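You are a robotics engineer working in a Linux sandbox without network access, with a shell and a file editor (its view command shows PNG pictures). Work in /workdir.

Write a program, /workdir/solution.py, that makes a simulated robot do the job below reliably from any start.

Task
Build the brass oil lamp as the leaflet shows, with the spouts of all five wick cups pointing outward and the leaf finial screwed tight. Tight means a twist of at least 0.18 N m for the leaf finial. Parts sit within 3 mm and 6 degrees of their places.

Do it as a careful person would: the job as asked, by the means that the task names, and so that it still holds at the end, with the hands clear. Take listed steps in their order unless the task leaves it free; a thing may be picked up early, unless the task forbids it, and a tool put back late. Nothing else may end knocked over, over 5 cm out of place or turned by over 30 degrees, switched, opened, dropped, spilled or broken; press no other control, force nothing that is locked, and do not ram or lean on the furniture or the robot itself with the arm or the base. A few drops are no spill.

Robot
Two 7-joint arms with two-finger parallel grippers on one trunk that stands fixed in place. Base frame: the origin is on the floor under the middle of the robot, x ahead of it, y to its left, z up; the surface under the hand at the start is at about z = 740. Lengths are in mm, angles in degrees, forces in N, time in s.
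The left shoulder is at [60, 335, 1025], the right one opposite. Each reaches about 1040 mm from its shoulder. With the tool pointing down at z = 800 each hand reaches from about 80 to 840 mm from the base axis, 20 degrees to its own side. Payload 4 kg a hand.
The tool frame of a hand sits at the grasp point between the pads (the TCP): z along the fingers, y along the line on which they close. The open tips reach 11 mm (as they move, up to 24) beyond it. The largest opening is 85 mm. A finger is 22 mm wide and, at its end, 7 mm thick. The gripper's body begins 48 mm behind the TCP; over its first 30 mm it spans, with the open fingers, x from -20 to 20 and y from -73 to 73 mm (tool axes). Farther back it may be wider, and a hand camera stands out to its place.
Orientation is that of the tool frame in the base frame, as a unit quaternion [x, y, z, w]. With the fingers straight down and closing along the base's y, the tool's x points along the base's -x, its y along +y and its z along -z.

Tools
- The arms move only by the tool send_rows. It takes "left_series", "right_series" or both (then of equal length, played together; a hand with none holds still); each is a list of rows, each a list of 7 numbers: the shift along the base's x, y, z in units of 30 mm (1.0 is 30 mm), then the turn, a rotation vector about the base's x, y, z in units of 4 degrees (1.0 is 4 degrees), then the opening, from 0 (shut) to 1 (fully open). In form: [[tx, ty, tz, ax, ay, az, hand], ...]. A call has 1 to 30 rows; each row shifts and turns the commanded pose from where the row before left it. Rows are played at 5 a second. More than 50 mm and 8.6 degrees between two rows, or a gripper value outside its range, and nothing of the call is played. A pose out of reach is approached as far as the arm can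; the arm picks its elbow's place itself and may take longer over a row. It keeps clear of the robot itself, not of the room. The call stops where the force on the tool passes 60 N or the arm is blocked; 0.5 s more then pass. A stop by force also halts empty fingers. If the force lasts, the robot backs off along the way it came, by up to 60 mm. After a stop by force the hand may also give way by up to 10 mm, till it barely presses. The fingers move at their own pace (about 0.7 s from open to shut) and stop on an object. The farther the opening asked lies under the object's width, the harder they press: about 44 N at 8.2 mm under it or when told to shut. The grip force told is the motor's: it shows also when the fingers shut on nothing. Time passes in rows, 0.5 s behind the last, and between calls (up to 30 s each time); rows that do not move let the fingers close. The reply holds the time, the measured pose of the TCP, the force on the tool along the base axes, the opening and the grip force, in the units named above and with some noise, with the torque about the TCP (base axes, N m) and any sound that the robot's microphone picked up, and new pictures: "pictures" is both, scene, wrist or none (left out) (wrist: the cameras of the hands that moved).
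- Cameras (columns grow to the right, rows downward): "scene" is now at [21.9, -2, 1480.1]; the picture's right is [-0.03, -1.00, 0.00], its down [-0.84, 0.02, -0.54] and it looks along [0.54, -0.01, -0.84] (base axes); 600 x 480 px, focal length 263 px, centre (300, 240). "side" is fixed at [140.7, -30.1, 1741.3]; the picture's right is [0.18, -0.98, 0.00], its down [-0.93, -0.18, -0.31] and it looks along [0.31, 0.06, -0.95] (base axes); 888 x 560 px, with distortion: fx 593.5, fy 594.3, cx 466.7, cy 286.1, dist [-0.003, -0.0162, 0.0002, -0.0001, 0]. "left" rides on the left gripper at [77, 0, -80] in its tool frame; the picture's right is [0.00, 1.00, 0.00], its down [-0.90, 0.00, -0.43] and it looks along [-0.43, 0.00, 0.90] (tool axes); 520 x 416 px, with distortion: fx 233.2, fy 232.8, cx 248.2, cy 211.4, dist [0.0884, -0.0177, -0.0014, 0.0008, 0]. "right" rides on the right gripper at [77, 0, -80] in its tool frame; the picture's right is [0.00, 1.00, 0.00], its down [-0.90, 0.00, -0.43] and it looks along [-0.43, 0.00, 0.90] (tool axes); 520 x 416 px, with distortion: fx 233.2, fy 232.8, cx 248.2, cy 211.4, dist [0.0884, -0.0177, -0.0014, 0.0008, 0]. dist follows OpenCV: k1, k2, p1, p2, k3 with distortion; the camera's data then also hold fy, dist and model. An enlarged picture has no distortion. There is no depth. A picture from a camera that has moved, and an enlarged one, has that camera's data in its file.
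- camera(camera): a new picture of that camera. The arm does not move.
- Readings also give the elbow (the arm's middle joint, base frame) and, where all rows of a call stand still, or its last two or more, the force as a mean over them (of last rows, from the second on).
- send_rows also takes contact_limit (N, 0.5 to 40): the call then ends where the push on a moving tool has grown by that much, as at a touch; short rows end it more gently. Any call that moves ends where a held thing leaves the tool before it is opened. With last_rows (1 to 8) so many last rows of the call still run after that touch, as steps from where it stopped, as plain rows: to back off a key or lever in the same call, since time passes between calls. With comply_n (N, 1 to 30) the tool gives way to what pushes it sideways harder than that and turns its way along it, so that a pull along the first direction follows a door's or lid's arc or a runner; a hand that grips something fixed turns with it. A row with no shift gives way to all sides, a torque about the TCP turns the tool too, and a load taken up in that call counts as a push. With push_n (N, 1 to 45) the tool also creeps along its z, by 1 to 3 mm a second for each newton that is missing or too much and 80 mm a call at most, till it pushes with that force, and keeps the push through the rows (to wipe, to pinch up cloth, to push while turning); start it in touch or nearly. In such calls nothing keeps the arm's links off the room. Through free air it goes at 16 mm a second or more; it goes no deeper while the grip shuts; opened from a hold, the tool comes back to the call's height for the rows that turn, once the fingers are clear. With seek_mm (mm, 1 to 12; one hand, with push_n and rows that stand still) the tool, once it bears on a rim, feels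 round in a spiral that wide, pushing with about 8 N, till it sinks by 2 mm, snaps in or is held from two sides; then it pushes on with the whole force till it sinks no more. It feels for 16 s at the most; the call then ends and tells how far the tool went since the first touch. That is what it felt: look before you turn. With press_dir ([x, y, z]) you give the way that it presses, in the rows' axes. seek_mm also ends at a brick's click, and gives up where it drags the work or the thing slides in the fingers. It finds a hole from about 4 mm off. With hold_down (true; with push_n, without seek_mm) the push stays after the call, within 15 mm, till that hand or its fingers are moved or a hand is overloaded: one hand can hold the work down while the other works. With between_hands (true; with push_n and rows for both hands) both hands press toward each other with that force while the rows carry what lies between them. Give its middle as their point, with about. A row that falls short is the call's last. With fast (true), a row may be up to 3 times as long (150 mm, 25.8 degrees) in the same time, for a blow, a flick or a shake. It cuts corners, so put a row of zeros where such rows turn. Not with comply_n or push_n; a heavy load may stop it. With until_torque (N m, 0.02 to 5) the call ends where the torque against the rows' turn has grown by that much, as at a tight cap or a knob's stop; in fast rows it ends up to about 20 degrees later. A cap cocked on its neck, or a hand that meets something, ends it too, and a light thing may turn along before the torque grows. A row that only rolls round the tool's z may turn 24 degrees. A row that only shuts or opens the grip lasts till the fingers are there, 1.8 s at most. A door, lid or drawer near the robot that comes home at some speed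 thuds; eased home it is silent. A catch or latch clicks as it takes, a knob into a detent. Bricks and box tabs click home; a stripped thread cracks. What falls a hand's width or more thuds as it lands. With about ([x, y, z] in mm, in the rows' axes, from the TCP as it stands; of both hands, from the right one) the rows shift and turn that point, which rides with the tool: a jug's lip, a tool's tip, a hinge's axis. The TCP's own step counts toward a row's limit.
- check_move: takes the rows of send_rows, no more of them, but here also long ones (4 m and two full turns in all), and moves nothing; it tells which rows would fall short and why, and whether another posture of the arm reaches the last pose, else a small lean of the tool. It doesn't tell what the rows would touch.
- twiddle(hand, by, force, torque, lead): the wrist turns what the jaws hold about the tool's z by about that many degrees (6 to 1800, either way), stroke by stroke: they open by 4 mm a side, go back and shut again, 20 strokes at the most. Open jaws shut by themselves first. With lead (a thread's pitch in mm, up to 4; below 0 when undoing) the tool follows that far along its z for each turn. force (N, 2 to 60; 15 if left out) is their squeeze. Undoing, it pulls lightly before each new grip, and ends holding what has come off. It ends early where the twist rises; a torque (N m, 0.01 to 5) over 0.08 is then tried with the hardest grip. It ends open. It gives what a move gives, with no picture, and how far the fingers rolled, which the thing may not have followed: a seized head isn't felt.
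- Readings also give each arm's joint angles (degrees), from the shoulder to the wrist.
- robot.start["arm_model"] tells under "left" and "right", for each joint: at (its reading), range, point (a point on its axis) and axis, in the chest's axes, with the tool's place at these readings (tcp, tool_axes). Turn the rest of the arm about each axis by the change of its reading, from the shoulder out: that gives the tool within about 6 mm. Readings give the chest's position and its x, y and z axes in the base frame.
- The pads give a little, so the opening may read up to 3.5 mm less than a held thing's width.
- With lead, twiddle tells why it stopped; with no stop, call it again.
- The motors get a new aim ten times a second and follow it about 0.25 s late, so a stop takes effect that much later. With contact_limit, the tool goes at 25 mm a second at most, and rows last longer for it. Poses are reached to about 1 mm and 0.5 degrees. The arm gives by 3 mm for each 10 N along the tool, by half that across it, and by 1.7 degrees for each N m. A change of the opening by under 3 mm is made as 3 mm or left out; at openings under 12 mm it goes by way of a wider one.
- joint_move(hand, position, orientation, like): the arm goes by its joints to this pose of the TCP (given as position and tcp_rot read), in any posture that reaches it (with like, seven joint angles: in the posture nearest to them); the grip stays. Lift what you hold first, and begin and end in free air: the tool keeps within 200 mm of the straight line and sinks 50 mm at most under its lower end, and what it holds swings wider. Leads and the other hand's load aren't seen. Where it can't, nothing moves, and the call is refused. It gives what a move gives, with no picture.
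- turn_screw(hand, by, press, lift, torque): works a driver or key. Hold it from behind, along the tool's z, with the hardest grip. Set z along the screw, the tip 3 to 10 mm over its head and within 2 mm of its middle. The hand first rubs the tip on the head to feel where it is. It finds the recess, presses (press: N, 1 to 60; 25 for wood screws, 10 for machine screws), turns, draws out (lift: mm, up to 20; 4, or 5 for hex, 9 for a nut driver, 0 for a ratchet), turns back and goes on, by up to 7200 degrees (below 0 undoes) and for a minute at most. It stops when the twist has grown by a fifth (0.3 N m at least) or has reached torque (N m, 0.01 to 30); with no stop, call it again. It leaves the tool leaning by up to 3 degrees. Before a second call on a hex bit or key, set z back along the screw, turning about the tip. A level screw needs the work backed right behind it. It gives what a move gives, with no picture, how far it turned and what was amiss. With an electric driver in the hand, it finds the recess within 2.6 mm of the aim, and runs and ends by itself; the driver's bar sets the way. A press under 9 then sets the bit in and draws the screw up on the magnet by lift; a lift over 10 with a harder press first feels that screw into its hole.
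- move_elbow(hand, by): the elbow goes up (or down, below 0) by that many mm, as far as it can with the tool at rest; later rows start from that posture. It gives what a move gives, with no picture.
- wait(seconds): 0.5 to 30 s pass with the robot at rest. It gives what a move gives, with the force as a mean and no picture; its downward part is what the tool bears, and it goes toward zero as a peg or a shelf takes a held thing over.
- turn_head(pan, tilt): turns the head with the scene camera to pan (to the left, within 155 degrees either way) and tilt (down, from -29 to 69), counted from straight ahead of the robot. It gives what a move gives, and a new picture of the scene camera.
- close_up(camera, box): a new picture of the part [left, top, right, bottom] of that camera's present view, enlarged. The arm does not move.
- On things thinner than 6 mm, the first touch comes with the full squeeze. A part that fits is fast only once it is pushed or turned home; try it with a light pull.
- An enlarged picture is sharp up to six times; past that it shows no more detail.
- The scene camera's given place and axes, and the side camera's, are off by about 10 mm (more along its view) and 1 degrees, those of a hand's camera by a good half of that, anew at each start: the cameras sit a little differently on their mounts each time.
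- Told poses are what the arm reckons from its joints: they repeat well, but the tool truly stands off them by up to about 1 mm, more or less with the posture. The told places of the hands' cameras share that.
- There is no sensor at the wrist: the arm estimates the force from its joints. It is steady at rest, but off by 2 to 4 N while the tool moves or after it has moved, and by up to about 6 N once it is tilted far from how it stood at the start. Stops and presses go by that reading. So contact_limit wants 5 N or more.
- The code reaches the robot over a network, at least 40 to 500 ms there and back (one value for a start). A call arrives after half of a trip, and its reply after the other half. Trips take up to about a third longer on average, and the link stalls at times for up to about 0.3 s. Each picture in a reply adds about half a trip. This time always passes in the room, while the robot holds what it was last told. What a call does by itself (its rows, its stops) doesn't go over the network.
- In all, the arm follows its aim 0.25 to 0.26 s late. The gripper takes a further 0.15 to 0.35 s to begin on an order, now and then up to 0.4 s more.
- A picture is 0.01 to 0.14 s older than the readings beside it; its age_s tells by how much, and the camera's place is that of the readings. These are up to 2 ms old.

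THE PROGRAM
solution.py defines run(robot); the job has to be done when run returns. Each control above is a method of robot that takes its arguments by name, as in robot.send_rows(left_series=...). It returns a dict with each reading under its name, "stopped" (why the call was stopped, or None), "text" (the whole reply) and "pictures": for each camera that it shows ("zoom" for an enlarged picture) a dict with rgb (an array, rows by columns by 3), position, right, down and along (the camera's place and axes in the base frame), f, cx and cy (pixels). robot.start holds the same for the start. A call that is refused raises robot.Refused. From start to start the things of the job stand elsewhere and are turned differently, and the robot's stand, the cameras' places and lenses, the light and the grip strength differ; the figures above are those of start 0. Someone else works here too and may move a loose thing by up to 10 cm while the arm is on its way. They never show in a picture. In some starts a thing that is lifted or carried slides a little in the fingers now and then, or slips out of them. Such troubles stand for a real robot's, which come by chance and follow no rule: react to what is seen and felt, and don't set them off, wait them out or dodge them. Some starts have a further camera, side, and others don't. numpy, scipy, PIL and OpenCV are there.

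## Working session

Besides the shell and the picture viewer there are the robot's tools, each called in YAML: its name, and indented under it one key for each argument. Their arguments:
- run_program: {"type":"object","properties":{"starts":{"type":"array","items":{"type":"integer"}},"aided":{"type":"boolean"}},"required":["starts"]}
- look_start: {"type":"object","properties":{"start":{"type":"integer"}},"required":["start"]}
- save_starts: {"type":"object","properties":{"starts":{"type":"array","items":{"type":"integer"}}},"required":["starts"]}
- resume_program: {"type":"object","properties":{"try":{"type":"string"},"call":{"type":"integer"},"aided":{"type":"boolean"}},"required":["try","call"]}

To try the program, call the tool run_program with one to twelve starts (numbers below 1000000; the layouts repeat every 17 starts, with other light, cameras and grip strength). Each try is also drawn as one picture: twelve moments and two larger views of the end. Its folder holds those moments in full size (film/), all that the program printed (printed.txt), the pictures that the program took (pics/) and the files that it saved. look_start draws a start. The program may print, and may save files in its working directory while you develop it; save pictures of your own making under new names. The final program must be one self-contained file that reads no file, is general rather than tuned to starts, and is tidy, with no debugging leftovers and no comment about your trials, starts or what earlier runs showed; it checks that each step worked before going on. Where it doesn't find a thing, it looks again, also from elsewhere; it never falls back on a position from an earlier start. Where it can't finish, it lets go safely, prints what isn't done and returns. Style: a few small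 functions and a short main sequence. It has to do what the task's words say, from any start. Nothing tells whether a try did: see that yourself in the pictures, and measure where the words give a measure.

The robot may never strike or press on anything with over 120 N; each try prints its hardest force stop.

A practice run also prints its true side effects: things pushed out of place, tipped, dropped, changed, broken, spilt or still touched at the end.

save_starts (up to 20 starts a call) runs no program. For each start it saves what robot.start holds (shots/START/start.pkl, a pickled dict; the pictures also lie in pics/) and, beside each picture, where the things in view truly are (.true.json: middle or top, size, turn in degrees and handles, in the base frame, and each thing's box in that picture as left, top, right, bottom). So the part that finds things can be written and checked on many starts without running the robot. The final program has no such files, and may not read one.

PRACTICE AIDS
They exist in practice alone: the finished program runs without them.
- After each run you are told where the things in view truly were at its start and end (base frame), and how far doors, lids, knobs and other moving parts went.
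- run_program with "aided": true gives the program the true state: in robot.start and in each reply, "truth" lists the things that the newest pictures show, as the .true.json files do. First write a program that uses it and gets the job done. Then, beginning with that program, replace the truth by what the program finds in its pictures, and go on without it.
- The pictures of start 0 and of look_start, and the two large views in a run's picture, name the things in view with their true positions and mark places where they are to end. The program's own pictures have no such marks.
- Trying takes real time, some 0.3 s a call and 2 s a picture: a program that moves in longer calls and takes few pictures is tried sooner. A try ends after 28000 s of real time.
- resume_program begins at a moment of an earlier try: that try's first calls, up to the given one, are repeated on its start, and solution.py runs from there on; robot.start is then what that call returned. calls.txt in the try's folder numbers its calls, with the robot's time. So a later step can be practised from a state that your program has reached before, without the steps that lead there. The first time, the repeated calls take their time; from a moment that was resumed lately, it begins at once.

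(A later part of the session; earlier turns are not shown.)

```bash
cd /workdir; cat src/d_arm.py src/e_bench.py
```

```text
# ---------------------------------------------------------------- the hand

TILTS = [0] + [sign * tilt for tilt in (12, 24, 33, 45, 57, 63, 68, 80, 90, 102, 114, 124, 135, 147) for sign in (1, -1)]


def fingertips(opening):
    """How far the fingers reach beyond the TCP."""
    return np.sqrt(57 ** 2 - (opening / 2 - 5) ** 2) - 32.5


def hand_boxes(width, opening):
    """Boxes round the fingers as they close from an opening to a width, then round the palm, camera and wrist."""
    inner, outer, tip = width / 2 + 0.7, opening / 2, fingertips(width)
    finger = np.array([[[-11, inner, -20], [11, outer + 7.5, tip]],
                       [[-13, inner, -20], [13, outer + 14, tip - 16]],
                       [[-20, inner, -48], [20, outer + 32, tip - 36]]])
    body = [[[-21, -outer - 32, -90], [21, outer + 32, -47]], [[-40, -48, -150], [40, 48, -76]],
            [[20, -50, -190], [103, 50, -67]], [[-50, -50, -340], [50, 50, -150]]]
    return np.vstack([finger, np.sort(finger * [1, -1, 1], axis=1), body])


@dataclass
class Grasp:
    cost: float
    G: np.ndarray       # the tool's pose in the part's frame
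    width: float
    boxes: np.ndarray
    family: tuple       # shared by grasps that differ only in where the pads lie

    @property
    def opening(self):
        return self.width + 14


@lru_cache(None)
def grasps(kind):
    """The ways to hold a part, the soundest first; a leaf is held by its faces from straight above only."""
    found, cloud = [], SHAPE[kind].cloud[::3]
    for number, hold in enumerate(KINDS[kind].holds):
        band, boxes = np.outer(np.linspace(-0.5, 0.5, 5), hold.band * UP), hand_boxes(hold.width, hold.width + 14)
        for tilt, aside, depth in product(TILTS if hold.width > 6 else [0], (0, -3.5, 3.5, -7, 7), (2, 3.5, 5, 7, 9, 12)):
            G = tool_pose(ORIGIN, 0, tilt) @ pose([aside, 0, depth - fingertips(hold.width)])
            sideways, _, along = carry(inv(G), band).T
            share = np.clip(np.minimum(11 - abs(sideways), fingertips(hold.width) - along) / 5, 0, 1).mean()
            cost = hold.cost + 12 * (1 - share) + abs(aside) / 6 + abs(depth - 9) / 10
            for side, frame in enumerate(hold.frames) if share > 0.35 else ():
                if side == 0 or kind in UNROUND:
                    free = not pierces(carry(inv(frame @ G), cloud), UP, boxes).any()
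                if free:
                    found.append(Grasp(cost, frame @ G, hold.width, boxes, (number, side, tilt)))
    return sorted(found, key=lambda grasp: grasp.cost)


# ---------------------------------------------------------------- the arms

UPPER_ARM, FOREARM, HAND = 420.8, 314.4, 309.5
CAMERA = np.array([[0, -0.9028, -0.43, 77], [1, 0, 0, 0], [0, -0.43, 0.9028, -80], [0, 0, 0, 1]])
MAST = np.array([-30.0, 0, 0])          # the pole that bears the head
PARKED = np.array([0, -38, 0, 100, 0, 100, 0])
SWIVELS = np.arange(-48, 49, 8)


class Arm:
    """One arm with its gripper and camera."""

    def __init__(self, robot, side):
        self.robot, self.side, self.sign = robot, side, 1 if side == "left" else -1
        self.shoulder = np.array([60, 335 * self.sign, 1025.0])
        self.senses = np.array([-self.sign, 1, self.sign, 1, self.sign, 1, self.sign])
        self.mount = np.eye(4)          # how the camera truly sits, against its told place
        self.aim = 85.0                 # the opening asked for
        self.wall = 375.0               # the elbow and the wrist stay on this side of the window sill
        self.read(robot.start)

    def read(self, reply):
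        self.T = pose(reply[self.side + "_position"])
        self.T[:3, :3] = Rotation.from_quat(reply[self.side + "_tcp_rot"]).as_matrix()
        self.joints, self.width = np.array(reply[self.side + "_joint angles"]), reply[self.side + "_opening"]
        self.twist = reply[self.side + "_wrist_torque"][2]
        return reply["stopped"]

    def posture(self, T, near=None):
        """The cost and the joint angles of the best posture, elbow up, that reaches a pose."""
        wrist = T[:3, 3] - HAND * T[:3, 2]
        span, way = norm(wrist - self.shoulder), unit(wrist - self.shoulder)
        if not 255 < span < UPPER_ARM + FOREARM - 8:
            return np.inf, None
        along, top = (UPPER_ARM ** 2 - FOREARM ** 2 + span ** 2) / (2 * span), unit(UP - way * way[2])
        upper = along * way + np.sqrt(UPPER_ARM ** 2 - along ** 2) * (
            heading_rows(np.radians(SWIVELS)) @ [top, np.cross(top, way), way])
        forward = np.where(upper[:, 0] < 0, -1, 1)
        first = np.c_[bearing(upper.T * forward), forward * np.degrees(np.arccos(upper[:, 2] / UPPER_ARM))]
        turn = Rotation.from_euler("ZY", first, degrees=True)
        fore = turn.apply(span * way - upper, inverse=True)
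        second = np.c_[bearing(fore.T), np.degrees(np.arccos(fore[:, 2] / FOREARM))]
        turn = (turn * Rotation.from_euler("ZY", second, degrees=True)).inv().as_matrix() @ (T[:3, :3] * [-1, -1, 1])
        third = np.c_[bearing(turn[:, :, 2].T), np.degrees(np.arccos(turn[:, 2, 2].clip(-1, 1))),
                      bearing(turn[:, 2].T * [[-1], [1], [1]])]
        joints = np.c_[first, second, third] * self.senses
        elbow = self.shoulder + upper
        room = np.min([90 - abs(joints[:, 2]), 125 - abs(joints[:, 4]), joints[:, 5] - 12, 112 - joints[:, 5],
                       170 - abs(joints[:, 6]), joints[:, 3] - 12, 142 - joints[:, 3],
                       (self.wall - np.maximum(elbow[:, 1], wrist[1])) / 2,
                       (np.minimum(apart(elbow, MAST), apart(wrist, MAST)) - 190) / 4,
                       np.full(len(joints), apart(wrist, [150, -self.shoulder[1], 0]) - 230) / 4], axis=0)
        cost = np.where(room > 0, abs(SWIVELS) / 10 + np.maximum(15 - room, 0) / 2, np.inf)
        if near is not None:
            cost[abs(joints - near)[:, 4:].max(1) > 75] = np.inf
        return cost.min(), joints[cost.argmin()]

    def tool_at(self, joints):
        turns, T = joints * self.senses, pose(self.shoulder)
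        for yaw, bend, length in zip(turns[::2], turns[1::2], (UPPER_ARM, FOREARM, HAND)):
            T = T @ pose(yaw=yaw, tilt=bend) @ pose(length * UP)
        return T @ pose(spin=turns[6] + 180)

    def gateway(self, T):
        """The cost of reaching a pose; the pose at travelling height from which to go to it, and its joint angles."""
        cost, joints = self.posture(T)
        for pull in range(0, 200, 30) if cost < np.inf else ():
            high = shifted(T, pull * unit((self.shoulder - T[:3, 3]) * [1, 1, 0]))
            high[1:3, 3] = min(high[1, 3], self.wall - 60), max(high[2, 3], TRAVEL)
            more, high_joints = self.posture(high, joints)
            if more < np.inf:
                return cost + more / 3, high, high_joints
        return np.inf, None, None

    def play(self, rows, **options):
        """Sends rows of shift and turn; says why they were stopped, if they were."""
        rows = [[*map(float, np.divide(row, [30, 30, 30, 4, 4, 4])), self.aim / 85] for row in rows]
        for first in range(0, len(rows), 30):
            stopped = self.read(self.robot.send_rows(**{self.side + "_series": rows[first:first + 30]}, **options))
            if stopped:
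                return stopped

    def line(self, T, step=30.0, **options):
        """Goes straight to a pose; says why it stopped, if it did."""
        move = offset(self.T, T)
        count = int(max(norm(move[:3]) / step, norm(move[3:]) / 6)) + 1
        return self.play([move / count] * count, **options)

    def sink(self, height, step, limit=10):
        """Goes straight down to a height, or until the tool meets something; says whether it did."""
        drop = self.T[2, 3] - height
        count = int(drop / step) + 1
        return drop > 0 and self.play([[0, 0, -drop / count, 0, 0, 0]] * count, contact_limit=limit)

    def roll(self, degrees, step=8.0, **options):
        """Turns the tool clockwise as seen from above; says why it stopped, if it did."""
        count = int(abs(degrees) / step) + 1
        return self.play([[0, 0, 0, 0, 0, -degrees / count]] * count, **options)

    def go(self, T, step=30.0, within=4.0):
        """Goes straight to a pose through free air."""
        for _ in range(3):
            stopped = self.line(T, step)
            if stopped or close_to(self.T, T, within, within):
                break
        if not close_to(self.T, T, 4, 4):
            raise Trouble(f"the {self.side} hand did not get to its place: {stopped}")

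    def rise(self):
        if self.T[2, 3] < TRAVEL - 10:
            high = self.gateway(self.T)[1]
            self.line(shifted(self.T, UP * (TRAVEL - self.T[2, 3])) if high is None else high)

    def swing(self, T, joints, halvings=2):
        """Goes to a pose by the joints; in halves where the tool would sink on the way or the move is refused."""
        between = (self.joints + joints) / 2
        sag, stopped = TRAVEL - self.tool_at(between)[2, 3], "it found no way"
        if sag < 20 or not halvings:
            try:
                stopped = self.read(self.robot.joint_move(
                    hand=self.side, position=T[:3, 3].tolist(), like=[float(j) for j in joints],
                    orientation=Rotation.from_matrix(T[:3, :3]).as_quat().tolist()))
                halvings = 0
            except self.robot.Refused:
                pass
        if halvings:
            between[1] -= np.degrees(max(sag, 0) / max(apart(self.tool_at(between)[:3, 3], self.shoulder), 200))
            self.swing(self.tool_at(between), between, halvings - 1)
            self.swing(T, joints, halvings - 1)
        elif stopped:
            raise Trouble(f"the {self.side} arm could not swing: {stopped}")

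    def travel(self, T):
        """Goes to a pose by way of the free air over the lamp."""
        _, high, joints = self.gateway(T)
        if high is None:
            raise Trouble(f"a place is out of the {self.side} arm's reach")
        self.rise()
        self.swing(high, joints)
        if not close_to(high, T, 0.5, 0.5):
            self.go(T)

    @property
    def parked(self):
        return abs(self.joints - PARKED).max() < 15

    def park(self):
        if not self.parked:
            self.rise()
            self.swing(self.tool_at(PARKED), PARKED)

    def rest(self):
        """Stands still for a moment; gives the mean twist about the vertical."""
        self.play(np.zeros((4, 6)))
        return self.twist

    def holds(self):
        """Whether something is between the shut fingers."""
        self.rest()
        return self.aim == 0 and self.width > 0.6

    def grip(self, opening):
        self.aim = float(opening)
        self.play([np.zeros(6)])

    def look(self, point, radius):
        """An enlarged picture of what lies within a radius of a point."""
        lens = self.robot.start["pictures"][self.side]
        size, q = np.array(lens["rgb"].shape[1::-1]), carry(inv(self.T @ CAMERA @ self.mount), point)
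        at = q[:2] / q[2]
        half = size / 2 * np.clip(2 * radius * lens["f"] / q[2] / size[1], 1 / 6, 1)
        at = np.clip(at * (1 + lens["dist"][0] * (at @ at)) * lens["f"] + [lens["cx"], lens["cy"]], half, size - half)
        reply = self.robot.close_up(camera=self.side, box=[*map(float, np.r_[at - half, at + half])])
        view = View(reply["pictures"]["zoom"], self.mount)
        view.fingers = self.T, hand_boxes(max(self.width - 3, 4.5), self.width)[:6]
        return view


def viewing_pose(point, yaw, elevation, distance):
    """The tool's pose that shows a point to its camera, clear of the fingers."""
    T = tool_pose(point + distance * pose(yaw=yaw, tilt=90 - elevation)[:3, 2], yaw, 76.5 - elevation)
    return T @ pose(-CAMERA[:3, 3])
# ---------------------------------------------------------------- the bench

MAP = np.mgrid[140:1100:2, -640:760:2]      # x and y of the cells of a plan of the table
STRIPS = 1.5, 0.5, -0.5, -1.5               # across the board, counted from its middle


def plan_of(views, height):
    """The table from above in the colours of the first view that shows each cell."""
    plan = np.zeros((*MAP.shape[1:], 3), np.float32)
    for view in views[::-1]:
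        colours = view.colours(np.dstack([*MAP, np.full(MAP.shape[1:], height)]))
        plan = np.where(colours.min(2, keepdims=True) > 25, colours, plan)
    return plan


def largest_patch(mask, least):
    """The x and y of the cells of a mask's largest patch, which must have an area of least."""
    mask = cv2.morphologyEx(np.uint8(mask), cv2.MORPH_OPEN, np.ones((7, 7)))
    _, labels, stats, _ = cv2.connectedComponentsWithStats(mask)
    if len(stats) < 2 or 4 * stats[1:, cv2.CC_STAT_AREA].max() < least:
        raise Trouble("the board or the leaflet does not show")
    return np.float32(MAP[:, labels == 1 + stats[1:, cv2.CC_STAT_AREA].argmax()].T)


class Bench:
    """The two arms and what is known of the table."""

    def __init__(self, robot):
        self.robot, self.arms = robot, [Arm(robot, side) for side in ("left", "right")]
        self.board = self.leaflet = self.foot = None
        self.parts = []

    def take(self, arm):
        """Gets the other arm out of this one's way."""
        self.arms[arm is self.arms[0]].park()
        return arm

    def fitted(self, kind):
        return [part for part in self.parts if part.fitted and part.kind == kind]

    def floor(self, points, margin=0.0):
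        x, y, _ = abs(carry(inv(self.board), points)).T
        return np.where((x < BOARD[0] + margin) & (y < BOARD[1] + margin), FELT, TABLE).T

    def find_board(self, views):
        red, green, blue = cv2.split(plan_of(views, FELT) + 1)
        centre, size, angle = cv2.minAreaRect(largest_patch((red > 1.25 * green) & (green - blue < 0.3 * (red - green)), 1e5))
        if abs(np.sort(size) - 2 * BOARD + 10).max() > 40:
            raise Trouble("the board does not show whole")
        self.board = pose([*centre, FELT], (angle + 45) % 90 - 45)
        self.arms[0].wall = centre[1] + 420

    def find_leaflet(self, views):
        """Finds the line on which the leaflet stands: the longest side of its patch that faces the board."""
        red, _, blue = cv2.split(plan_of(views, TABLE) + 1)
        beyond = carry(inv(self.board), np.dstack([*MAP, MAP[0]]))[..., 0] - BOARD[0]
        wood = np.median(blue[(beyond > 10) & (beyond < 50) & (blue > 2)])
        cells = largest_patch((blue > 0.68 * red) & (blue > 1.6 * wood) & (beyond > 10) & (beyond < 300), 8000)
        hull = cv2.approxPolyDP(cv2.convexHull(cells), 4, True)[:, 0]
        a, b = max(zip(hull, np.roll(hull, 1, 0)), key=lambda side: (side[1] - side[0])[1])
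        self.leaflet = inv(self.board) @ pose([*(a + b) / 2, TABLE], bearing(b - a) - 90)

    def overview(self):
        """Finds the board, the leaflet and, roughly, the lamp's foot with the head camera."""
        for pan, tilt in ((5, 55), (-15, 60), (25, 50)):
            height, width = self.robot.turn_head(pan=pan, tilt=tilt)["pictures"]["scene"]["rgb"].shape[:2]
            box = [0.08 * width, 0.08 * height, 0.92 * width, 0.92 * height]
            view = View(self.robot.close_up(camera="scene", box=box)["pictures"]["zoom"])
            try:
                self.find_board([view])
                self.find_leaflet([view])
            except Trouble:
                continue
            disc = cv2.getStructuringElement(cv2.MORPH_ELLIPSE, (56, 56))
            bright = cv2.filter2D(plan_of([view], FELT + 10)[..., 1], -1, disc / disc.sum())
            bright[self.floor(np.dstack([*MAP, MAP[0]]), 15) < FELT] = 0
            self.foot = Part("foot", pose([*MAP.reshape(2, -1)[:, bright.argmax()], FELT]))
            return
        raise Trouble("the board does not show")

    def calibrate(self, arm):
        """Fits the seat of a hand's camera, and the foot's place, to views of the foot from three sides."""
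        shape, views, taken = SHAPE["foot"], [], []
        for wanted in (52, 76, 40):
            target = carry(self.foot.T, 90 * UP)

            def cost(option):
                reach, _, joints = arm.gateway(viewing_pose(target, *option, 340))
                crowding = sum(max(100 - abs(wrap(option[0] - yaw)), 0) for yaw, _ in taken) + abs(option[1] - wanted)
                return reach if joints is None else reach + crowding / 4 + abs(joints - arm.joints).max() / 30

            taken.append(min(product(range(0, 360, 15), (40, 52, 64, 76)), key=cost))
            self.take(arm).travel(viewing_pose(target, *taken[-1], 340))
            view = arm.look(target, 135 if views else 150)
            seen = refine(view, "foot", view.slide(shape, self.foot.T, 40)[1], (10, 10, 10, 2, 2, 0.01))
            if seen.score < 0.35:
                raise Trouble("the lamp's foot is not where it seemed")
            self.foot = Part("foot", pose([*seen.T[:2, 3], FELT]), fitted=True)
            views.append((view, inv(view.camera) @ seen.T))
        marks = np.array([ORIGIN, 190 * UP])

        def misfit(x):
            true = marks + self.foot.T[:3, 3] + [*x[6:], 0]
            gaps = [carry(view.told @ nudge(x) @ seen, marks) - true for view, seen in views]
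            return np.r_[np.ravel(gaps), x[:6] / [10, 10, 10, 1, 1, 1]]

        start = least_squares(misfit, np.zeros(8)).x

        def scene(x):
            for view, _ in views:
                view.camera = view.told @ nudge(start + x)
            return [(view, shape, shifted(self.foot.T, [*(start + x)[6:], 0])) for view, _ in views]

        x, scores = align(scene, [2, 2, 2, 0.4, 0.4, 0.4, 2, 2])
        if min(scores) < 0.3:
            raise Trouble("the views of the lamp's foot disagree")
        arm.mount, self.foot.T = nudge(start + x), scene(x)[0][2]

    def viewers(self, target, elevation, distance=400):
        """Brings a hand to look at a point, from up to three sides in turn; gives the arm each time."""
        options = [(arm, yaw, viewing_pose(target, yaw, elevation, distance))
                   for arm in self.arms for yaw in range(0, 360, 30)]
        options = [option for option in options if option[0].gateway(option[2])[0] < np.inf]
        while options:
            arm, yaw, T = min(options, key=lambda option: option[0].gateway(option[2])[0] + 5 * option[0].parked)
            options = [option for option in options if abs(wrap(option[1] - yaw)) > 90]
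            self.take(arm).travel(T)
            yield arm

    def shift_lamp(self, foot):
        """Notes that the lamp now stands where this pose of its foot says."""
        by = (foot - self.foot.T)[:3, 3] * [1, 1, 0]
        for part in [self.foot] + [part for part in self.parts if part.fitted]:
            part.T = shifted(part.T, by)

    def find_lamp(self):
        """Looks where the lamp stands, from another side if need be; gives the arm that sees it."""
        target = carry(self.foot.T, 40 * UP)
        for arm in self.viewers(target, 45):
            rough = search(arm.look(target, 200), "foot", [self.foot.T], 120, (5, 5, 0.5, 0.1, 0.1, 0.01))
            seen = search(arm.look(rough.middle, 125), "foot", [rough.T], 8, (3, 3, 0.5, 0.1, 0.1, 0.01))
            if seen.score > 0.3:
                self.shift_lamp(seen.T)
                return arm
        raise Trouble("the lamp does not show")

    def missing(self):
        return [kind for kind in ORDER if sum(part.kind == kind for part in self.parts) < KINDS[kind].count]

    def note(self, new):
        """Lists a part, unless a likelier one takes its room or there are enough likelier ones of its kind."""
        kept = [part for part in self.parts if part.fitted]
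        for part in sorted([part for part in self.parts + [new] if not part.fitted], key=lambda part: -part.score):
            crowded = any(norm(other.cloud - part.middle, axis=1).min() < 9 for other in kept)
            if part.score > 0.42 and not crowded and sum(other.kind == part.kind for other in kept) < KINDS[part.kind].count:
                kept.append(part)
        self.parts = kept

    def explore(self, arm, centre, thorough):
        """Lists the loose parts in a strip across the table; thorough also tries the missing ones at any lean."""
        view = arm.look(centre, 235)
        for spot in busy_spots(view):
            x, y, _ = abs((spot - centre) @ self.board[:3, :3])
            known = np.vstack([part.cloud for part in [self.foot] + self.parts if part.fitted or part.score > 0.55])
            if x < 280 and y < 140 and apart(view.pixels(known), view.pixels(spot)).min() > 7 * view.scale(spot):
                close = arm.look(spot, 65)
                found = [recognise(close, spot, self.floor(spot))]
                if thorough and 0.22 < found[0].score < 0.55 and self.missing():
                    found.append(recognise(close, spot, self.floor(spot), self.missing(), propped=True))
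                self.note(levelled(max(found, key=lambda part: evidence(close, part))))
        return view

    def scan(self, strip, side, thorough=False):
        """Explores one of the table's strips from above."""
        centre = carry(self.board, [0, 240 * strip, 0])
        options = [(arm, viewing_pose(centre, side * arm.sign + turn, 76.5, 400), turn)
                   for arm in self.arms for turn in (0, -20, 20, 180)]
        arm, T, _ = min(options, key=lambda o: o[0].gateway(o[1])[0] + apart(o[0].shoulder, centre) / 30 + abs(o[2]) / 4)
        self.take(arm).travel(T)
        return self.explore(arm, centre, thorough)

    def survey(self, known=()):
        """Lists the loose parts afresh, beside some known ones; while any is missing, looks again from elsewhere."""
        self.parts = [part for part in self.parts if part.fitted] + list(known)
        self.find_board([self.scan(strip, -90) for strip in STRIPS])
        for strip, side in [*product((-2, -1, 0, 1, 1.8), [90]), *product(STRIPS, [0])]:
            if self.missing():
                self.scan(strip, side, thorough=True)
        viewers = self.viewers(carry(self.foot.T, 40 * UP), 45)
        while self.missing() and (arm := next(viewers, None)):
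            self.explore(arm, self.foot.T[:3, 3], thorough=True)
```

```bash
cd /workdir; cat src/f_plan.py; 
```

```text
# ---------------------------------------------------------------- planning

SEAT, UPRIGHT, LYING = range(3)         # where a move may take a part, the best first
PLINTH = np.array([[x, y, 875] for x in (60, 90, 120, 150) for y in range(-480, 481, 25)])
LEAFLET = np.array([[0.36 * z, y, z] for y in range(-225, 226, 15) for z in range(0, 271, 15)])
CORNERS = np.array(list(product((0, 1), repeat=3)), bool)


@dataclass
class Move:
    cost: float
    arm: Arm
    part: Part
    grasp: Grasp
    goal: int
    target: np.ndarray


def at_entry(kind, seat):
    """A part's pose straight over its seat, where it meets the rod or its peg."""
    return shifted(seat, UP * (10 if kind == "cup" else ROD_TOP - KINDS[kind].seat))


def sighting_pose(kind, seat, G):
    """The tool's pose from which its camera sees the held part, and past it the rod's tip or the peg."""
    shape, entry = SHAPE[kind], at_entry(kind, seat)
    rise = max(55, FELT + ROD_TOP + 25 - entry[2, 3])
    T = shifted(entry @ G, rise * UP)
    side, eye = unit(T[:3, 0] * [1, 1, 0]), carry(T, CAMERA[:3, 3]) - entry[:3, 3]
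    shares = np.minimum((rise + np.array([0, shape.height])) / eye[2], 0.7)
    return shifted(T, -side * max(0, *(shape.radius + 12 - eye @ side * shares) / (1 - shares)))


class Planner(Bench):
    """Chooses the arm, the grasp and the place for each move."""

    def __init__(self, robot):
        super().__init__(robot)
        self.failed = []                # tool poses that came to nothing

    def obstacles(self, but):
        edge = [[x, y, -2] for x in (-150, 150) for y in range(-380, 381, 8)]
        edge += [[x, y, -2] for y in (-380, 380) for x in range(-150, 151, 8)]
        return np.vstack([part.cloud[::2] for part in [self.foot] + self.parts if part is not but]
                         + [PLINTH, carry(self.board @ self.leaflet, LEAFLET), carry(self.board, edge)])

    def clears_room(self, poses, boxes):
        """Which tool poses keep the hand over the table and off the wall."""
        clear = (poses[:, 2, 2] < -0.25) & (abs(poses[:, 2, 1]) < 0.5)
        if clear.any():
            corners = np.where(CORNERS, boxes[:, 1:], boxes[:, :1]).reshape(-1, 3)
            points = corners @ poses[clear, :3, :3].transpose(0, 2, 1) + poses[clear, None, :3, 3]
            clear[clear] = ((points[..., 2] > self.floor(points, 2) + 0.9) & (points[..., 1] < self.arms[0].wall + 90)).all(1)
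        return clear

    def access(self, arm, T, boxes, points):
        """The cost of going down to a tool pose, by the arm's posture and by how near the hand comes to the points."""
        cost, high, _ = arm.gateway(T)
        if high is None:
            return np.inf
        hover, points = shifted(T, HOVER * UP), points[apart(points, T[:3, 3]) < 360]
        if apart(high[:3, 3], T[:3, 3]) > 5:
            slant = (hover - high)[:3, 3] @ T[:3, :3]
            tall = points[points[:, 2] > hover[2, 3] - 70]
            cost += 2 + 30 * pierces(carry(inv(hover), tall), slant, boxes + [[-25], [25]]).any()
        points = carry(inv(T), points)
        for margin, price in ((18, 1), (7, 3), (4, 5), (1.5, np.inf)):
            points = points[pierces(points, -T[2, :3], boxes + [[-margin], [margin]])]
            cost += price if len(points) else 0
        return cost + (180 - lean(T)) / 12 + 15 * sum(close_to(T, other, 40, 25) for other in self.failed)

    def spots(self, part):
        """The three best free places on the felt for a part, with their costs."""
        grid = carry(self.board, [[x, y, 0] for x in range(-110, 111, 20) for y in range(-330, 331, 20)])
        others = np.vstack([other.cloud[::6] for other in [self.foot] + self.parts if other is not part])
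        room = np.minimum(apart(grid[:, None], others).min(1), apart(grid, self.foot.middle) - 110) - SHAPE[part.kind].radius
        cost = np.maximum(70 - room, 0) / 8 + apart(grid, part.middle) / 200 + np.maximum(330 - grid[:, 0], 0) / 20
        cost += sum(np.maximum(apart(grid, arm.shoulder) - 560, 0) for arm in self.arms) / 25
        cost[(room < 22) | (apart(grid, part.middle) < 40)] = np.inf
        for _ in range(3):
            if cost.min() < np.inf:
                yield cost.min(), grid[cost.argmin()]
                cost[apart(grid, grid[cost.argmin()]) < 70] = np.inf

    def seats(self, kind):
        if kind != "cup":
            return [self.foot.T @ pose(KINDS[kind].seat * UP, yaw) for yaw in ROUND]
        bracket, = self.fitted("bracket")
        seats = [shifted(bracket.T @ peg, 5 * UP) for peg in PEGS]
        return [T for T in seats if not any(close_to(cup.T, T, 10, 360) for cup in self.fitted("cup"))]

    def targets(self, part, goal):
        """The poses in which a part would reach a goal, with their costs.

        Cups are best seated so that the bracket stays in balance; a part is best laid so that it is easy to stand up.
        """
        if goal == SEAT:
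            load = sum((cup.T[:3, 0] for cup in self.fitted("cup")), ORIGIN)
            return [(15 * (part.kind == "cup" and norm(load + T[:3, 0]) > 1.3), T) for T in self.seats(part.kind)]
        if goal == UPRIGHT:
            return [(cost + lift, pose(spot + lift * UP, yaw)) for cost, spot in self.spots(part) for lift in (0, 3, 6) for yaw in ROUND]
        found, points = [], self.obstacles(part)
        for cost, spot in self.spots(part):
            for T in (T for T in resting_poses(part.kind, spot, FELT) if 60 < lean(T) < 120):
                tool = tool_pose(spot + 30 * UP, bearing(T[:3, 2]), 33)
                later = min(self.access(arm, tool, hand_boxes(30, 44), points) for arm in self.arms)
                later += 12 * abs(T[2, 1]) * (part.kind == "cup")
                found += [(cost + later, T @ pose(spin=spin)) for spin in ({"cup": [0], "finial": [0, 180]}.get(part.kind, ROUND))]
        return found

    def plan(self, part, goal, bound=60, targets=None, held=None):
        """The cheapest move that takes a part to a goal, or None; held names the arm and the grasp that have it."""
        targets = targets or self.targets(part, goal)
        if not targets:
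            return None
        extras, targets = map(np.array, zip(*targets))
        points, best, tried, known = self.obstacles(part), Move(bound, *[None] * 5), set(), {}

        def access(arm, T, grasp):
            key = arm.side, grasp.width, tuple(np.int32(T[:3].ravel() * 7.3 + 1e5))
            if key not in known:
                known[key] = self.access(arm, T, grasp.boxes, points)
            return known[key]

        for grasp in held[1:] if held else grasps(part.kind):
            if grasp.family in tried or (part.kind == "finial" and goal == SEAT and grasp.width > 6):
                continue
            if not (held or self.clears_room((part.T @ grasp.G)[None], grasp.boxes)[0]):
                continue
            clear = np.flatnonzero(self.clears_room(targets @ grasp.G, grasp.boxes))
            for arm in (held[:1] if held else self.arms) if len(clear) else ():
                tried.add(grasp.family)
                cost = 0 if held else grasp.cost + 1.5 * arm.parked + access(arm, part.T @ grasp.G, grasp)
                for i in clear[cost + extras[clear] < best.cost]:
                    total = cost + extras[i] + access(arm, targets[i] @ grasp.G, grasp)
                    if total < best.cost and goal == SEAT:
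                        more, _, joints = arm.gateway(sighting_pose(part.kind, targets[i], grasp.G))
                        total += more / 2
                        if part.kind == "finial" and more < np.inf:
                            total += (arm.sign * joints[6] + 160) / 12
                    if total < best.cost:
                        best = Move(total, arm, part, grasp, goal, targets[i])
        return best if best.arm else None

    def choose(self, options, held=None):
        """The best move among options of a part, a goal and a surcharge for the work that it leaves."""
        best, bound = None, 100
        for part, goal, surcharge in options:
            move = bound - surcharge > 12 and self.plan(part, goal, min(bound - surcharge, 60), held=held)
            if move:
                best, bound = move, move.cost + surcharge
        return best

    def loose(self, *kinds):
        """The loose parts, of some kinds or of all, the nearest to the lamp first."""
        parts = [part for part in self.parts if not part.fitted and part.kind in (kinds or ORDER)]
        return sorted(parts, key=lambda part: apart(part.middle, self.foot.middle))

    def tidying_move(self):
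        """A move that stands a lying part up, or takes one from where the lamp's arms will overhang it."""
        lying = [part for part in self.loose() if lean(part.T) > 45]
        near = [part for part in self.loose() if KINDS[part.kind].seat > 80 and apart(part.middle, self.foot.middle) < 135]
        moves = (self.choose([(part, UPRIGHT, 0), (part, LYING, 22 + 40 * part.laid)][:1 + (part in lying)]) for part in dict.fromkeys(near + lying))
        return next(filter(None, moves), None)

    def next_move(self, kind):
        """A move toward seating a part of a kind: its own if it has one, else one that takes a neighbour away."""
        wanted = self.loose(kind)
        near = [part for part in self.loose() if part.kind != kind and any(apart(part.cloud, w.middle).min() < 90 for w in wanted)]
        return self.choose([*product(wanted, [SEAT], [0]), *product(wanted, [UPRIGHT], [18]),
                            *product(wanted, [LYING], [40]), *product(near, [UPRIGHT], [45])])

    def foot_spot(self, wanted):
        """Where the lamp would stand well: all on the felt, in reach, off the wanted parts, and with a free way there."""
        here = self.foot.T[:3, 3]
        ways = np.array([[x, y, 0] for x in range(-200, 201, 10) for y in range(-200, 201, 10)])
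        grid, ways = here + ways, ways[:, None]
        others = np.vstack([PLINTH] + [part.cloud[::8] for part in self.loose()]) - here
        nearest = np.clip((others * ways).sum(2) / (norm(ways, axis=2) ** 2 + 1e-9), 0, 1)[..., None] * ways
        blocked = (apart(nearest, others) < np.minimum(68, apart(others, ORIGIN) - 1)).any(1)
        inside = (BOARD - abs(carry(inv(self.board), grid)[:, :2])).min(1)
        near, far = np.sort([apart(grid, arm.shoulder) for arm in self.arms], axis=0)
        cost = (np.maximum(55 - inside, 0) / 2 + np.maximum(abs(near - 470) - 120, 0) / 3 + np.maximum(far - 660, 0) / 20
                + np.maximum(105 - apart(ways, others).min(1), 0) / 8
                + sum(np.maximum(170 - apart(grid, part.middle), 0) / 3 for part in wanted))
        return grid[(cost + (apart(grid, here) > 0) * (5 + apart(grid, here) / 30 + 1e3 * blocked)).argmin()]
```

```bash
cd /workdir; cat src/g_build.py; 
```

```text
# ---------------------------------------------------------------- handling the parts

def spins(kind):
    """Small turns about a part's axis, as far as they can be told apart."""
    return [pose(spin=spin) for spin in (range(-15, 16, 3) if kind in UNROUND else [0])]


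def look_at(arm, kind, T, margin):
    shape = SHAPE[kind]
    return arm.look(carry(T, shape.middle), max(shape.radius, shape.height / 2) + margin)


def clasp(arm, T, grasp):
    """Goes down to a tool pose and shuts the fingers on what is there."""
    arm.go(shifted(T, 35 * UP), within=0.8)
    if arm.sink(T[2, 3], 4):
        if arm.T[2, 3] > T[2, 3] + 2.5:
            raise Trouble("the fingers met something on their way down")
        arm.play([[0, 0, 1.5, 0, 0, 0]])
    arm.grip(0)
    if abs(arm.width + 1 - grasp.width) > 4:
        width = arm.width
        arm.grip(grasp.opening)
        raise Trouble(f"the fingers shut to {width:.0f} mm on a width of {grasp.width} mm")


def in_hand(arm, kind, G):
    """Measures how a part sits in the fingers: the tool's pose in the part's frame."""
    if not arm.holds():
        raise Trouble(f"the {KINDS[kind].title} slipped out of the fingers")
    view, best = look_at(arm, kind, arm.T @ inv(G), 12), Part(kind, None, 0.0)
    for tilts, reach, slack in (([0], 3, 0.01), ([0], 3, 3), (range(-45, 46, 5), 15, 3)):
        poses = [arm.T @ pose(tilt=tilt) @ inv(G) @ spin for tilt in tilts for spin in spins(kind)]
        seen = search(view, kind, poses, reach, (2, 2, 2, slack, slack, 3), view.camera[:3, 2])
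        best = seen if seen.score > best.score + 0.05 else best
    if best.score < 0.38:
        raise Trouble(f"the {KINDS[kind].title} does not sit in the fingers as it should")
    return inv(best.T) @ arm.T


def sight(arm, name, T):
    """Measures where the rod's tip or a peg stands, which must be close to where it is thought to."""
    view, thought = arm.look(carry(T, SHAPE[name].middle), 30), Part(name, T)
    fits = [refine(view, name, shifted(T, [x, y, 0]), (3, 3, 0.5, 0.3, 0.3, 0.01)) for x, y in product((-4, -2, 0, 2, 4), repeat=2)]
    seen = max(fits, key=lambda fit: fit.score - thought.deviation(fit.T)[0] / 50)
    if seen.score < 0.48:
        raise Trouble("the lamp is not where it was")
    return seen.middle


def line_up(arm, entry):
    """Goes across to over a tool pose, and down to just above it."""
    arm.go(shifted(entry, UP * (arm.T - entry)[2, 3]))
    arm.go(shifted(entry, 6 * UP), 15, within=0.7)


def thread_on(arm, entry, seat):
    """Lowers the held part over the rod or a peg, given the tool's poses at the entry and the seat; says if it got there."""
    line_up(arm, entry)
    if not (arm.sink(max(entry[2, 3] - 6, seat[2, 3] + 3), 1.2) or arm.sink(seat[2, 3] + 5, 5, 12)):
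        arm.sink(seat[2, 3] - 2.5, 1.0, 8)
    return abs(arm.T[2, 3] - seat[2, 3]) < 3


def set_down(arm, T):
    """Lowers the held part to the table at a tool pose; says if it got there."""
    arm.go(shifted(T, 25 * UP), within=1.5)
    if not arm.sink(T[2, 3] + 4, 4):
        arm.sink(T[2, 3] - 1.5, 1.0, 8)
    return arm.T[2, 3] < T[2, 3] + 6


def put_back(arm, T):
    """Lowers what the hand holds to the tool pose at which it was taken, or else until it rests where it is."""
    with suppress(Trouble):
        arm.travel(shifted(T, HOVER * UP))
    arm.sink(T[2, 3] - 1.5, 2, 8)


def release(arm, opening):
    arm.grip(opening)
    arm.line(shifted(arm.T, HOVER * UP), 15)


def tighten(arm):
    """Turns the held finial on slowly and lets go; gives the twist that it bore."""
    arm.roll(8, 1.1)
    twist = arm.rest()
    arm.grip(44)
    return twist - arm.rest()


def screw_on(arm, entry, seat):
    """Sets the held finial on the rod and turns it by half turns until it is tight; says if it got onto the rod."""
    line_up(arm, entry)
    arm.sink(entry[2, 3] - 9, 1.0, 6)
    if arm.T[2, 3] > entry[2, 3] - 2 or not arm.holds():
        return False
    start = bearing(arm.T[:3, 0])
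    while arm.width > 0.6 and arm.T[2, 3] > seat[2, 3] - 4:
        if not arm.roll(wrap(bearing(arm.T[:3, 0]) - start + 90) + 90, until_torque=TIGHT + 0.05):
            arm.grip(44)
            arm.roll(-180)
            arm.play([[0, 0, -PITCH / 2, 0, 0, 0]])
        elif tighten(arm) > TIGHT:
            return True
        arm.grip(0)
    arm.grip(44)
    raise Stuck("the finial does not get tight")


class Builder(Planner):
    """Carries the moves out and deals with what goes wrong."""

    def locate(self, arm, part):
        """Measures a loose part again from where the hand stands; says whether it lies as was thought."""
        view, floor = look_at(arm, part.kind, part.T, 25), self.floor(part.middle)
        seen = search(view, part.kind, [part.T @ spin for spin in spins(part.kind)], 12, (3, 3, 2, 4, 4, 4))
        other = recognise(view, part.middle, floor)
        if evidence(view, other) > 1.15 * evidence(view, seen):
            seen = other
        if lean(seen.T) < 6 and abs(seen.T[2, 3] - floor) < 4:
            stood = search(view, seen.kind, [pose([*seen.middle[:2], floor], bearing(seen.T[:3, 0]))], 3, (2, 2, 1, 0.01, 0.01, 2))
            seen = stood if stood.score > 0.9 * seen.score else seen
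        shift, tilt, spin = part.deviation(seen.T)
        as_thought = seen.kind == part.kind and shift < 6 and tilt < 8 and (abs(spin) < 10 or not seen.spin_matters)
        if seen.score < (0.36 if as_thought else 0.45):
            raise Trouble(f"the {KINDS[part.kind].title} is no longer where it was")
        part.T = seen.T @ pose(spin=-spin) if as_thought and not seen.spin_matters else levelled(seen).T
        part.kind, part.score = seen.kind, seen.score
        return as_thought

    def seat_seen(self, arm, kind, seat):
        """A seat's pose, put right by the sight of its peg or the rod's tip."""
        if kind == "cup":
            peg = sight(arm, "seat", shifted(seat, -5 * UP))
            return pose([*peg[:2], seat[2, 3]], bearing(peg - self.foot.middle))
        return shifted(seat, (sight(arm, "tip", self.foot.T) - seat[:3, 3]) * [1, 1, 0])

    def deliver(self, move):
        """Takes the held part to its target, or to another if it has slid in the fingers; gives the move as made."""
        arm, part = move.arm, move.part
        for _ in range(4):
            G, target = move.grasp.G, move.target
            over = sighting_pose(part.kind, target, G) if move.goal == SEAT else shifted(target @ G, HOVER * UP)
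            arm.travel(over)
            G = in_hand(arm, part.kind, G)
            shift, tilt, spin = Part(part.kind, inv(move.grasp.G)).deviation(inv(G))
            if shift > 5 or tilt > 8:
                options = [(part, goal, 18 * goal) for goal in range(move.goal, LYING + 1)]
                move = self.choose(options, held=(arm, replace(move.grasp, G=G)))
                if move is None:
                    break
                continue
            target = target @ pose(spin=spin)
            if move.goal != SEAT:
                arrived = set_down(arm, target @ G)
            else:
                target = self.seat_seen(arm, part.kind, target)
                arrived = (screw_on if part.kind == "finial" else thread_on)(arm, at_entry(part.kind, target) @ G, target @ G)
            if arrived:
                return replace(move, target=target @ pose(spin=Part(part.kind, target).deviation(arm.T @ inv(G))[2]))
            arm.line(shifted(arm.T, UP * (over - arm.T)[2, 3]), 6)
        raise Trouble(f"the {KINDS[part.kind].title} did not get to its place")

    def askew(self, cup):
        """By how much a cup's spout misses the way out from the lamp's middle."""
        return abs(wrap(bearing(cup.T[:3, 0]) - bearing(cup.T[:3, 3] - self.foot.middle)))

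    def inspect(self, arm, part):
        """Looks at a part that was felt to be seated; if it is seen to sit wrongly it counts as loose again."""
        view = look_at(arm, part.kind, part.T, 20)
        seen = search(view, part.kind, [part.T @ spin for spin in spins(part.kind)], 8, (2, 2, 1, 2, 2, 3))
        shift, tilt, spin = part.deviation(seen.T)
        part.fitted = seen.score < 0.55 or (shift < 4 and tilt < 7 and (part.kind != "cup" or self.askew(seen) < 3.2))
        part.T = part.T @ pose(spin=spin * (seen.score > 0.45)) if part.fitted else seen.T
        if part.kind == "finial" and not part.fitted:
            raise Stuck("the finial is tight but not on its seat")

    def carry_out(self, move):
        arm, part, grasp = self.take(move.arm), move.part, move.grasp
        arm.grip(grasp.opening)
        arm.travel(shifted(part.T @ grasp.G, HOVER * UP))
        if not self.locate(arm, part):
            return
        clasp(arm, part.T @ grasp.G, grasp)
        picked = arm.T
        try:
            arm.line(shifted(arm.T, HOVER * UP), 15)
            move = self.deliver(replace(move, grasp=replace(grasp, G=inv(part.T) @ picked)))
        except Trouble:
            if arm.holds():
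                put_back(arm, picked)
            release(arm, grasp.opening)
            raise
        release(arm, grasp.opening)
        part.T, part.laid = move.target, move.goal == LYING
        (self.inspect if move.goal == SEAT else self.locate)(arm, part)

    def check_seat(self, arm, kind):
        """Looks whether a part has fallen down the rod; gives it if it rests there short of being fitted."""
        seat = Part(kind, self.seats(kind)[0])
        poses = [seat.T @ pose(lift * UP, spin) for lift in (0, 7) for spin in KINDS[kind].rests[0]]
        seen = search(look_at(arm, kind, seat.T, 25), kind, poses, 2, (1, 1, 2, 1, 1, 3))
        shift, _, spin = seat.deviation(seen.T)
        if seen.score > 0.5 and shift < 3 and kind != "finial":
            self.parts.append(Part(kind, seat.T @ pose(spin=spin), seen.score, fitted=True))
        elif seen.score > 0.5:
            yield seen

    def check_cups(self):
        """Looks from above how the bracket is turned and which pegs bear a cup; gives the cups that sit askew."""
        bracket, = self.fitted("bracket")
        arm = next(self.viewers(bracket.middle, 76, 320))
        if not self.fitted("saucer"):
            poses = [bracket.T @ pose(spin=spin) for spin in range(-36, 36, 4)]
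            seen = search(arm.look(bracket.middle, 100), "bracket", poses, 5, (2, 2, 0.5, 0.1, 0.1, 3))
            bracket.T = bracket.T @ pose(spin=bracket.deviation(seen.T)[2] * (seen.score > 0.3))
        self.parts = [part for part in self.parts if part not in self.fitted("cup")]
        for T in self.seats("cup"):
            view = look_at(arm, "cup", T, 20)
            cup = search(view, "cup", [T @ pose(spin=spin) for spin in range(0, 360, 6)], 8, (2, 2, 1, 2, 2, 3))
            peg = search(view, "seat", [shifted(T, -5 * UP)], 6, (2, 2, 0.5, 0.3, 0.3, 0.01))
            if cup.score > 0.6 and self.askew(cup) > 4.5:
                yield cup
            elif evidence(view, cup) > evidence(view, peg):
                self.parts.append(Part("cup", T, cup.score, fitted=True))

    def take_stock(self):
        """Looks over the lamp and the table again."""
        arm, kind = self.find_lamp(), self.lacking()[0]
        on_lamp = [] if kind == "cup" else list(self.check_seat(arm, kind))
        self.survey(on_lamp + (list(self.check_cups()) if self.fitted("bracket") else []))

    def attempt(self, move):
        """Carries a move out; where it goes wrong, takes stock."""
        try:
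            self.carry_out(move)
        except Trouble as trouble:
            print(f"Looking again, as {trouble}.")
            self.failed.append(move.part.T @ move.grasp.G)
            self.take_stock()

    def get_bearings(self):
        for arm in self.arms:
            arm.park()
        for tries_left in (2, 1, 0):
            try:
                self.overview()
                for arm in self.arms:
                    self.calibrate(arm)
                return self.survey()
            except Trouble:
                if not tries_left:
                    raise
                for arm in self.arms:
                    arm.park()

    def make_room(self, wanted=()):
        """Shifts the lamp, just over the felt, if it stands badly for the work or in the way of wanted parts."""
        spot = self.foot_spot(wanted)
        move = apart(spot, self.foot.middle) > 1 and self.plan(self.foot, UPRIGHT, targets=[(0, pose(spot))])
        if move:
            arm, G = self.take(move.arm), move.grasp.G
            arm.grip(move.grasp.opening)
            arm.travel(shifted(self.foot.T @ G, HOVER * UP))
            try:
                sight(arm, "tip", self.foot.T)
                clasp(arm, self.foot.T @ G, move.grasp)
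                if not (arm.line(shifted(arm.T, 12 * UP), 4) or arm.line(shifted(move.target @ G, 7 * UP), 8)):
                    arm.line(move.target @ G, 2)
                self.shift_lamp(arm.T @ inv(G))
            except Trouble as trouble:
                print(f"The lamp stays where it is, as {trouble}.")
            release(arm, move.grasp.opening)
            self.find_lamp()

    def lay_out(self):
        for _ in range(16):
            move = self.tidying_move()
            if move is None:
                return
            self.attempt(move)

    def lacking(self):
        return [kind for kind in ORDER if len(self.fitted(kind)) < KINDS[kind].count]

    def assemble(self):
        """Puts on the lamp, in the leaflet's order, the parts that it lacks."""
        setbacks = 0
        for _ in range(50):
            if not self.lacking():
                return
            kind = self.lacking()[0]
            move = self.next_move(kind)
            if move:
                setbacks = 0
                self.attempt(move)
            elif setbacks < 2:
                setbacks += 1
                self.make_room(self.loose(kind))
                self.take_stock()
            else:
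                raise Trouble(f"no {KINDS[kind].title} is in sight and within reach")
        raise Trouble("too many moves came to nothing")


def run(robot):
    builder = Builder(robot)
    try:
        builder.get_bearings()
        builder.make_room()
        builder.lay_out()
        builder.assemble()
        print("The lamp is built.")
    except (Trouble, Stuck, robot.Refused) as trouble:
        print(f"Stopped, as {trouble}. Not fitted:", ", ".join(KINDS[kind].title for kind in builder.lacking()))
    for arm in builder.arms:
        arm.rise()
```

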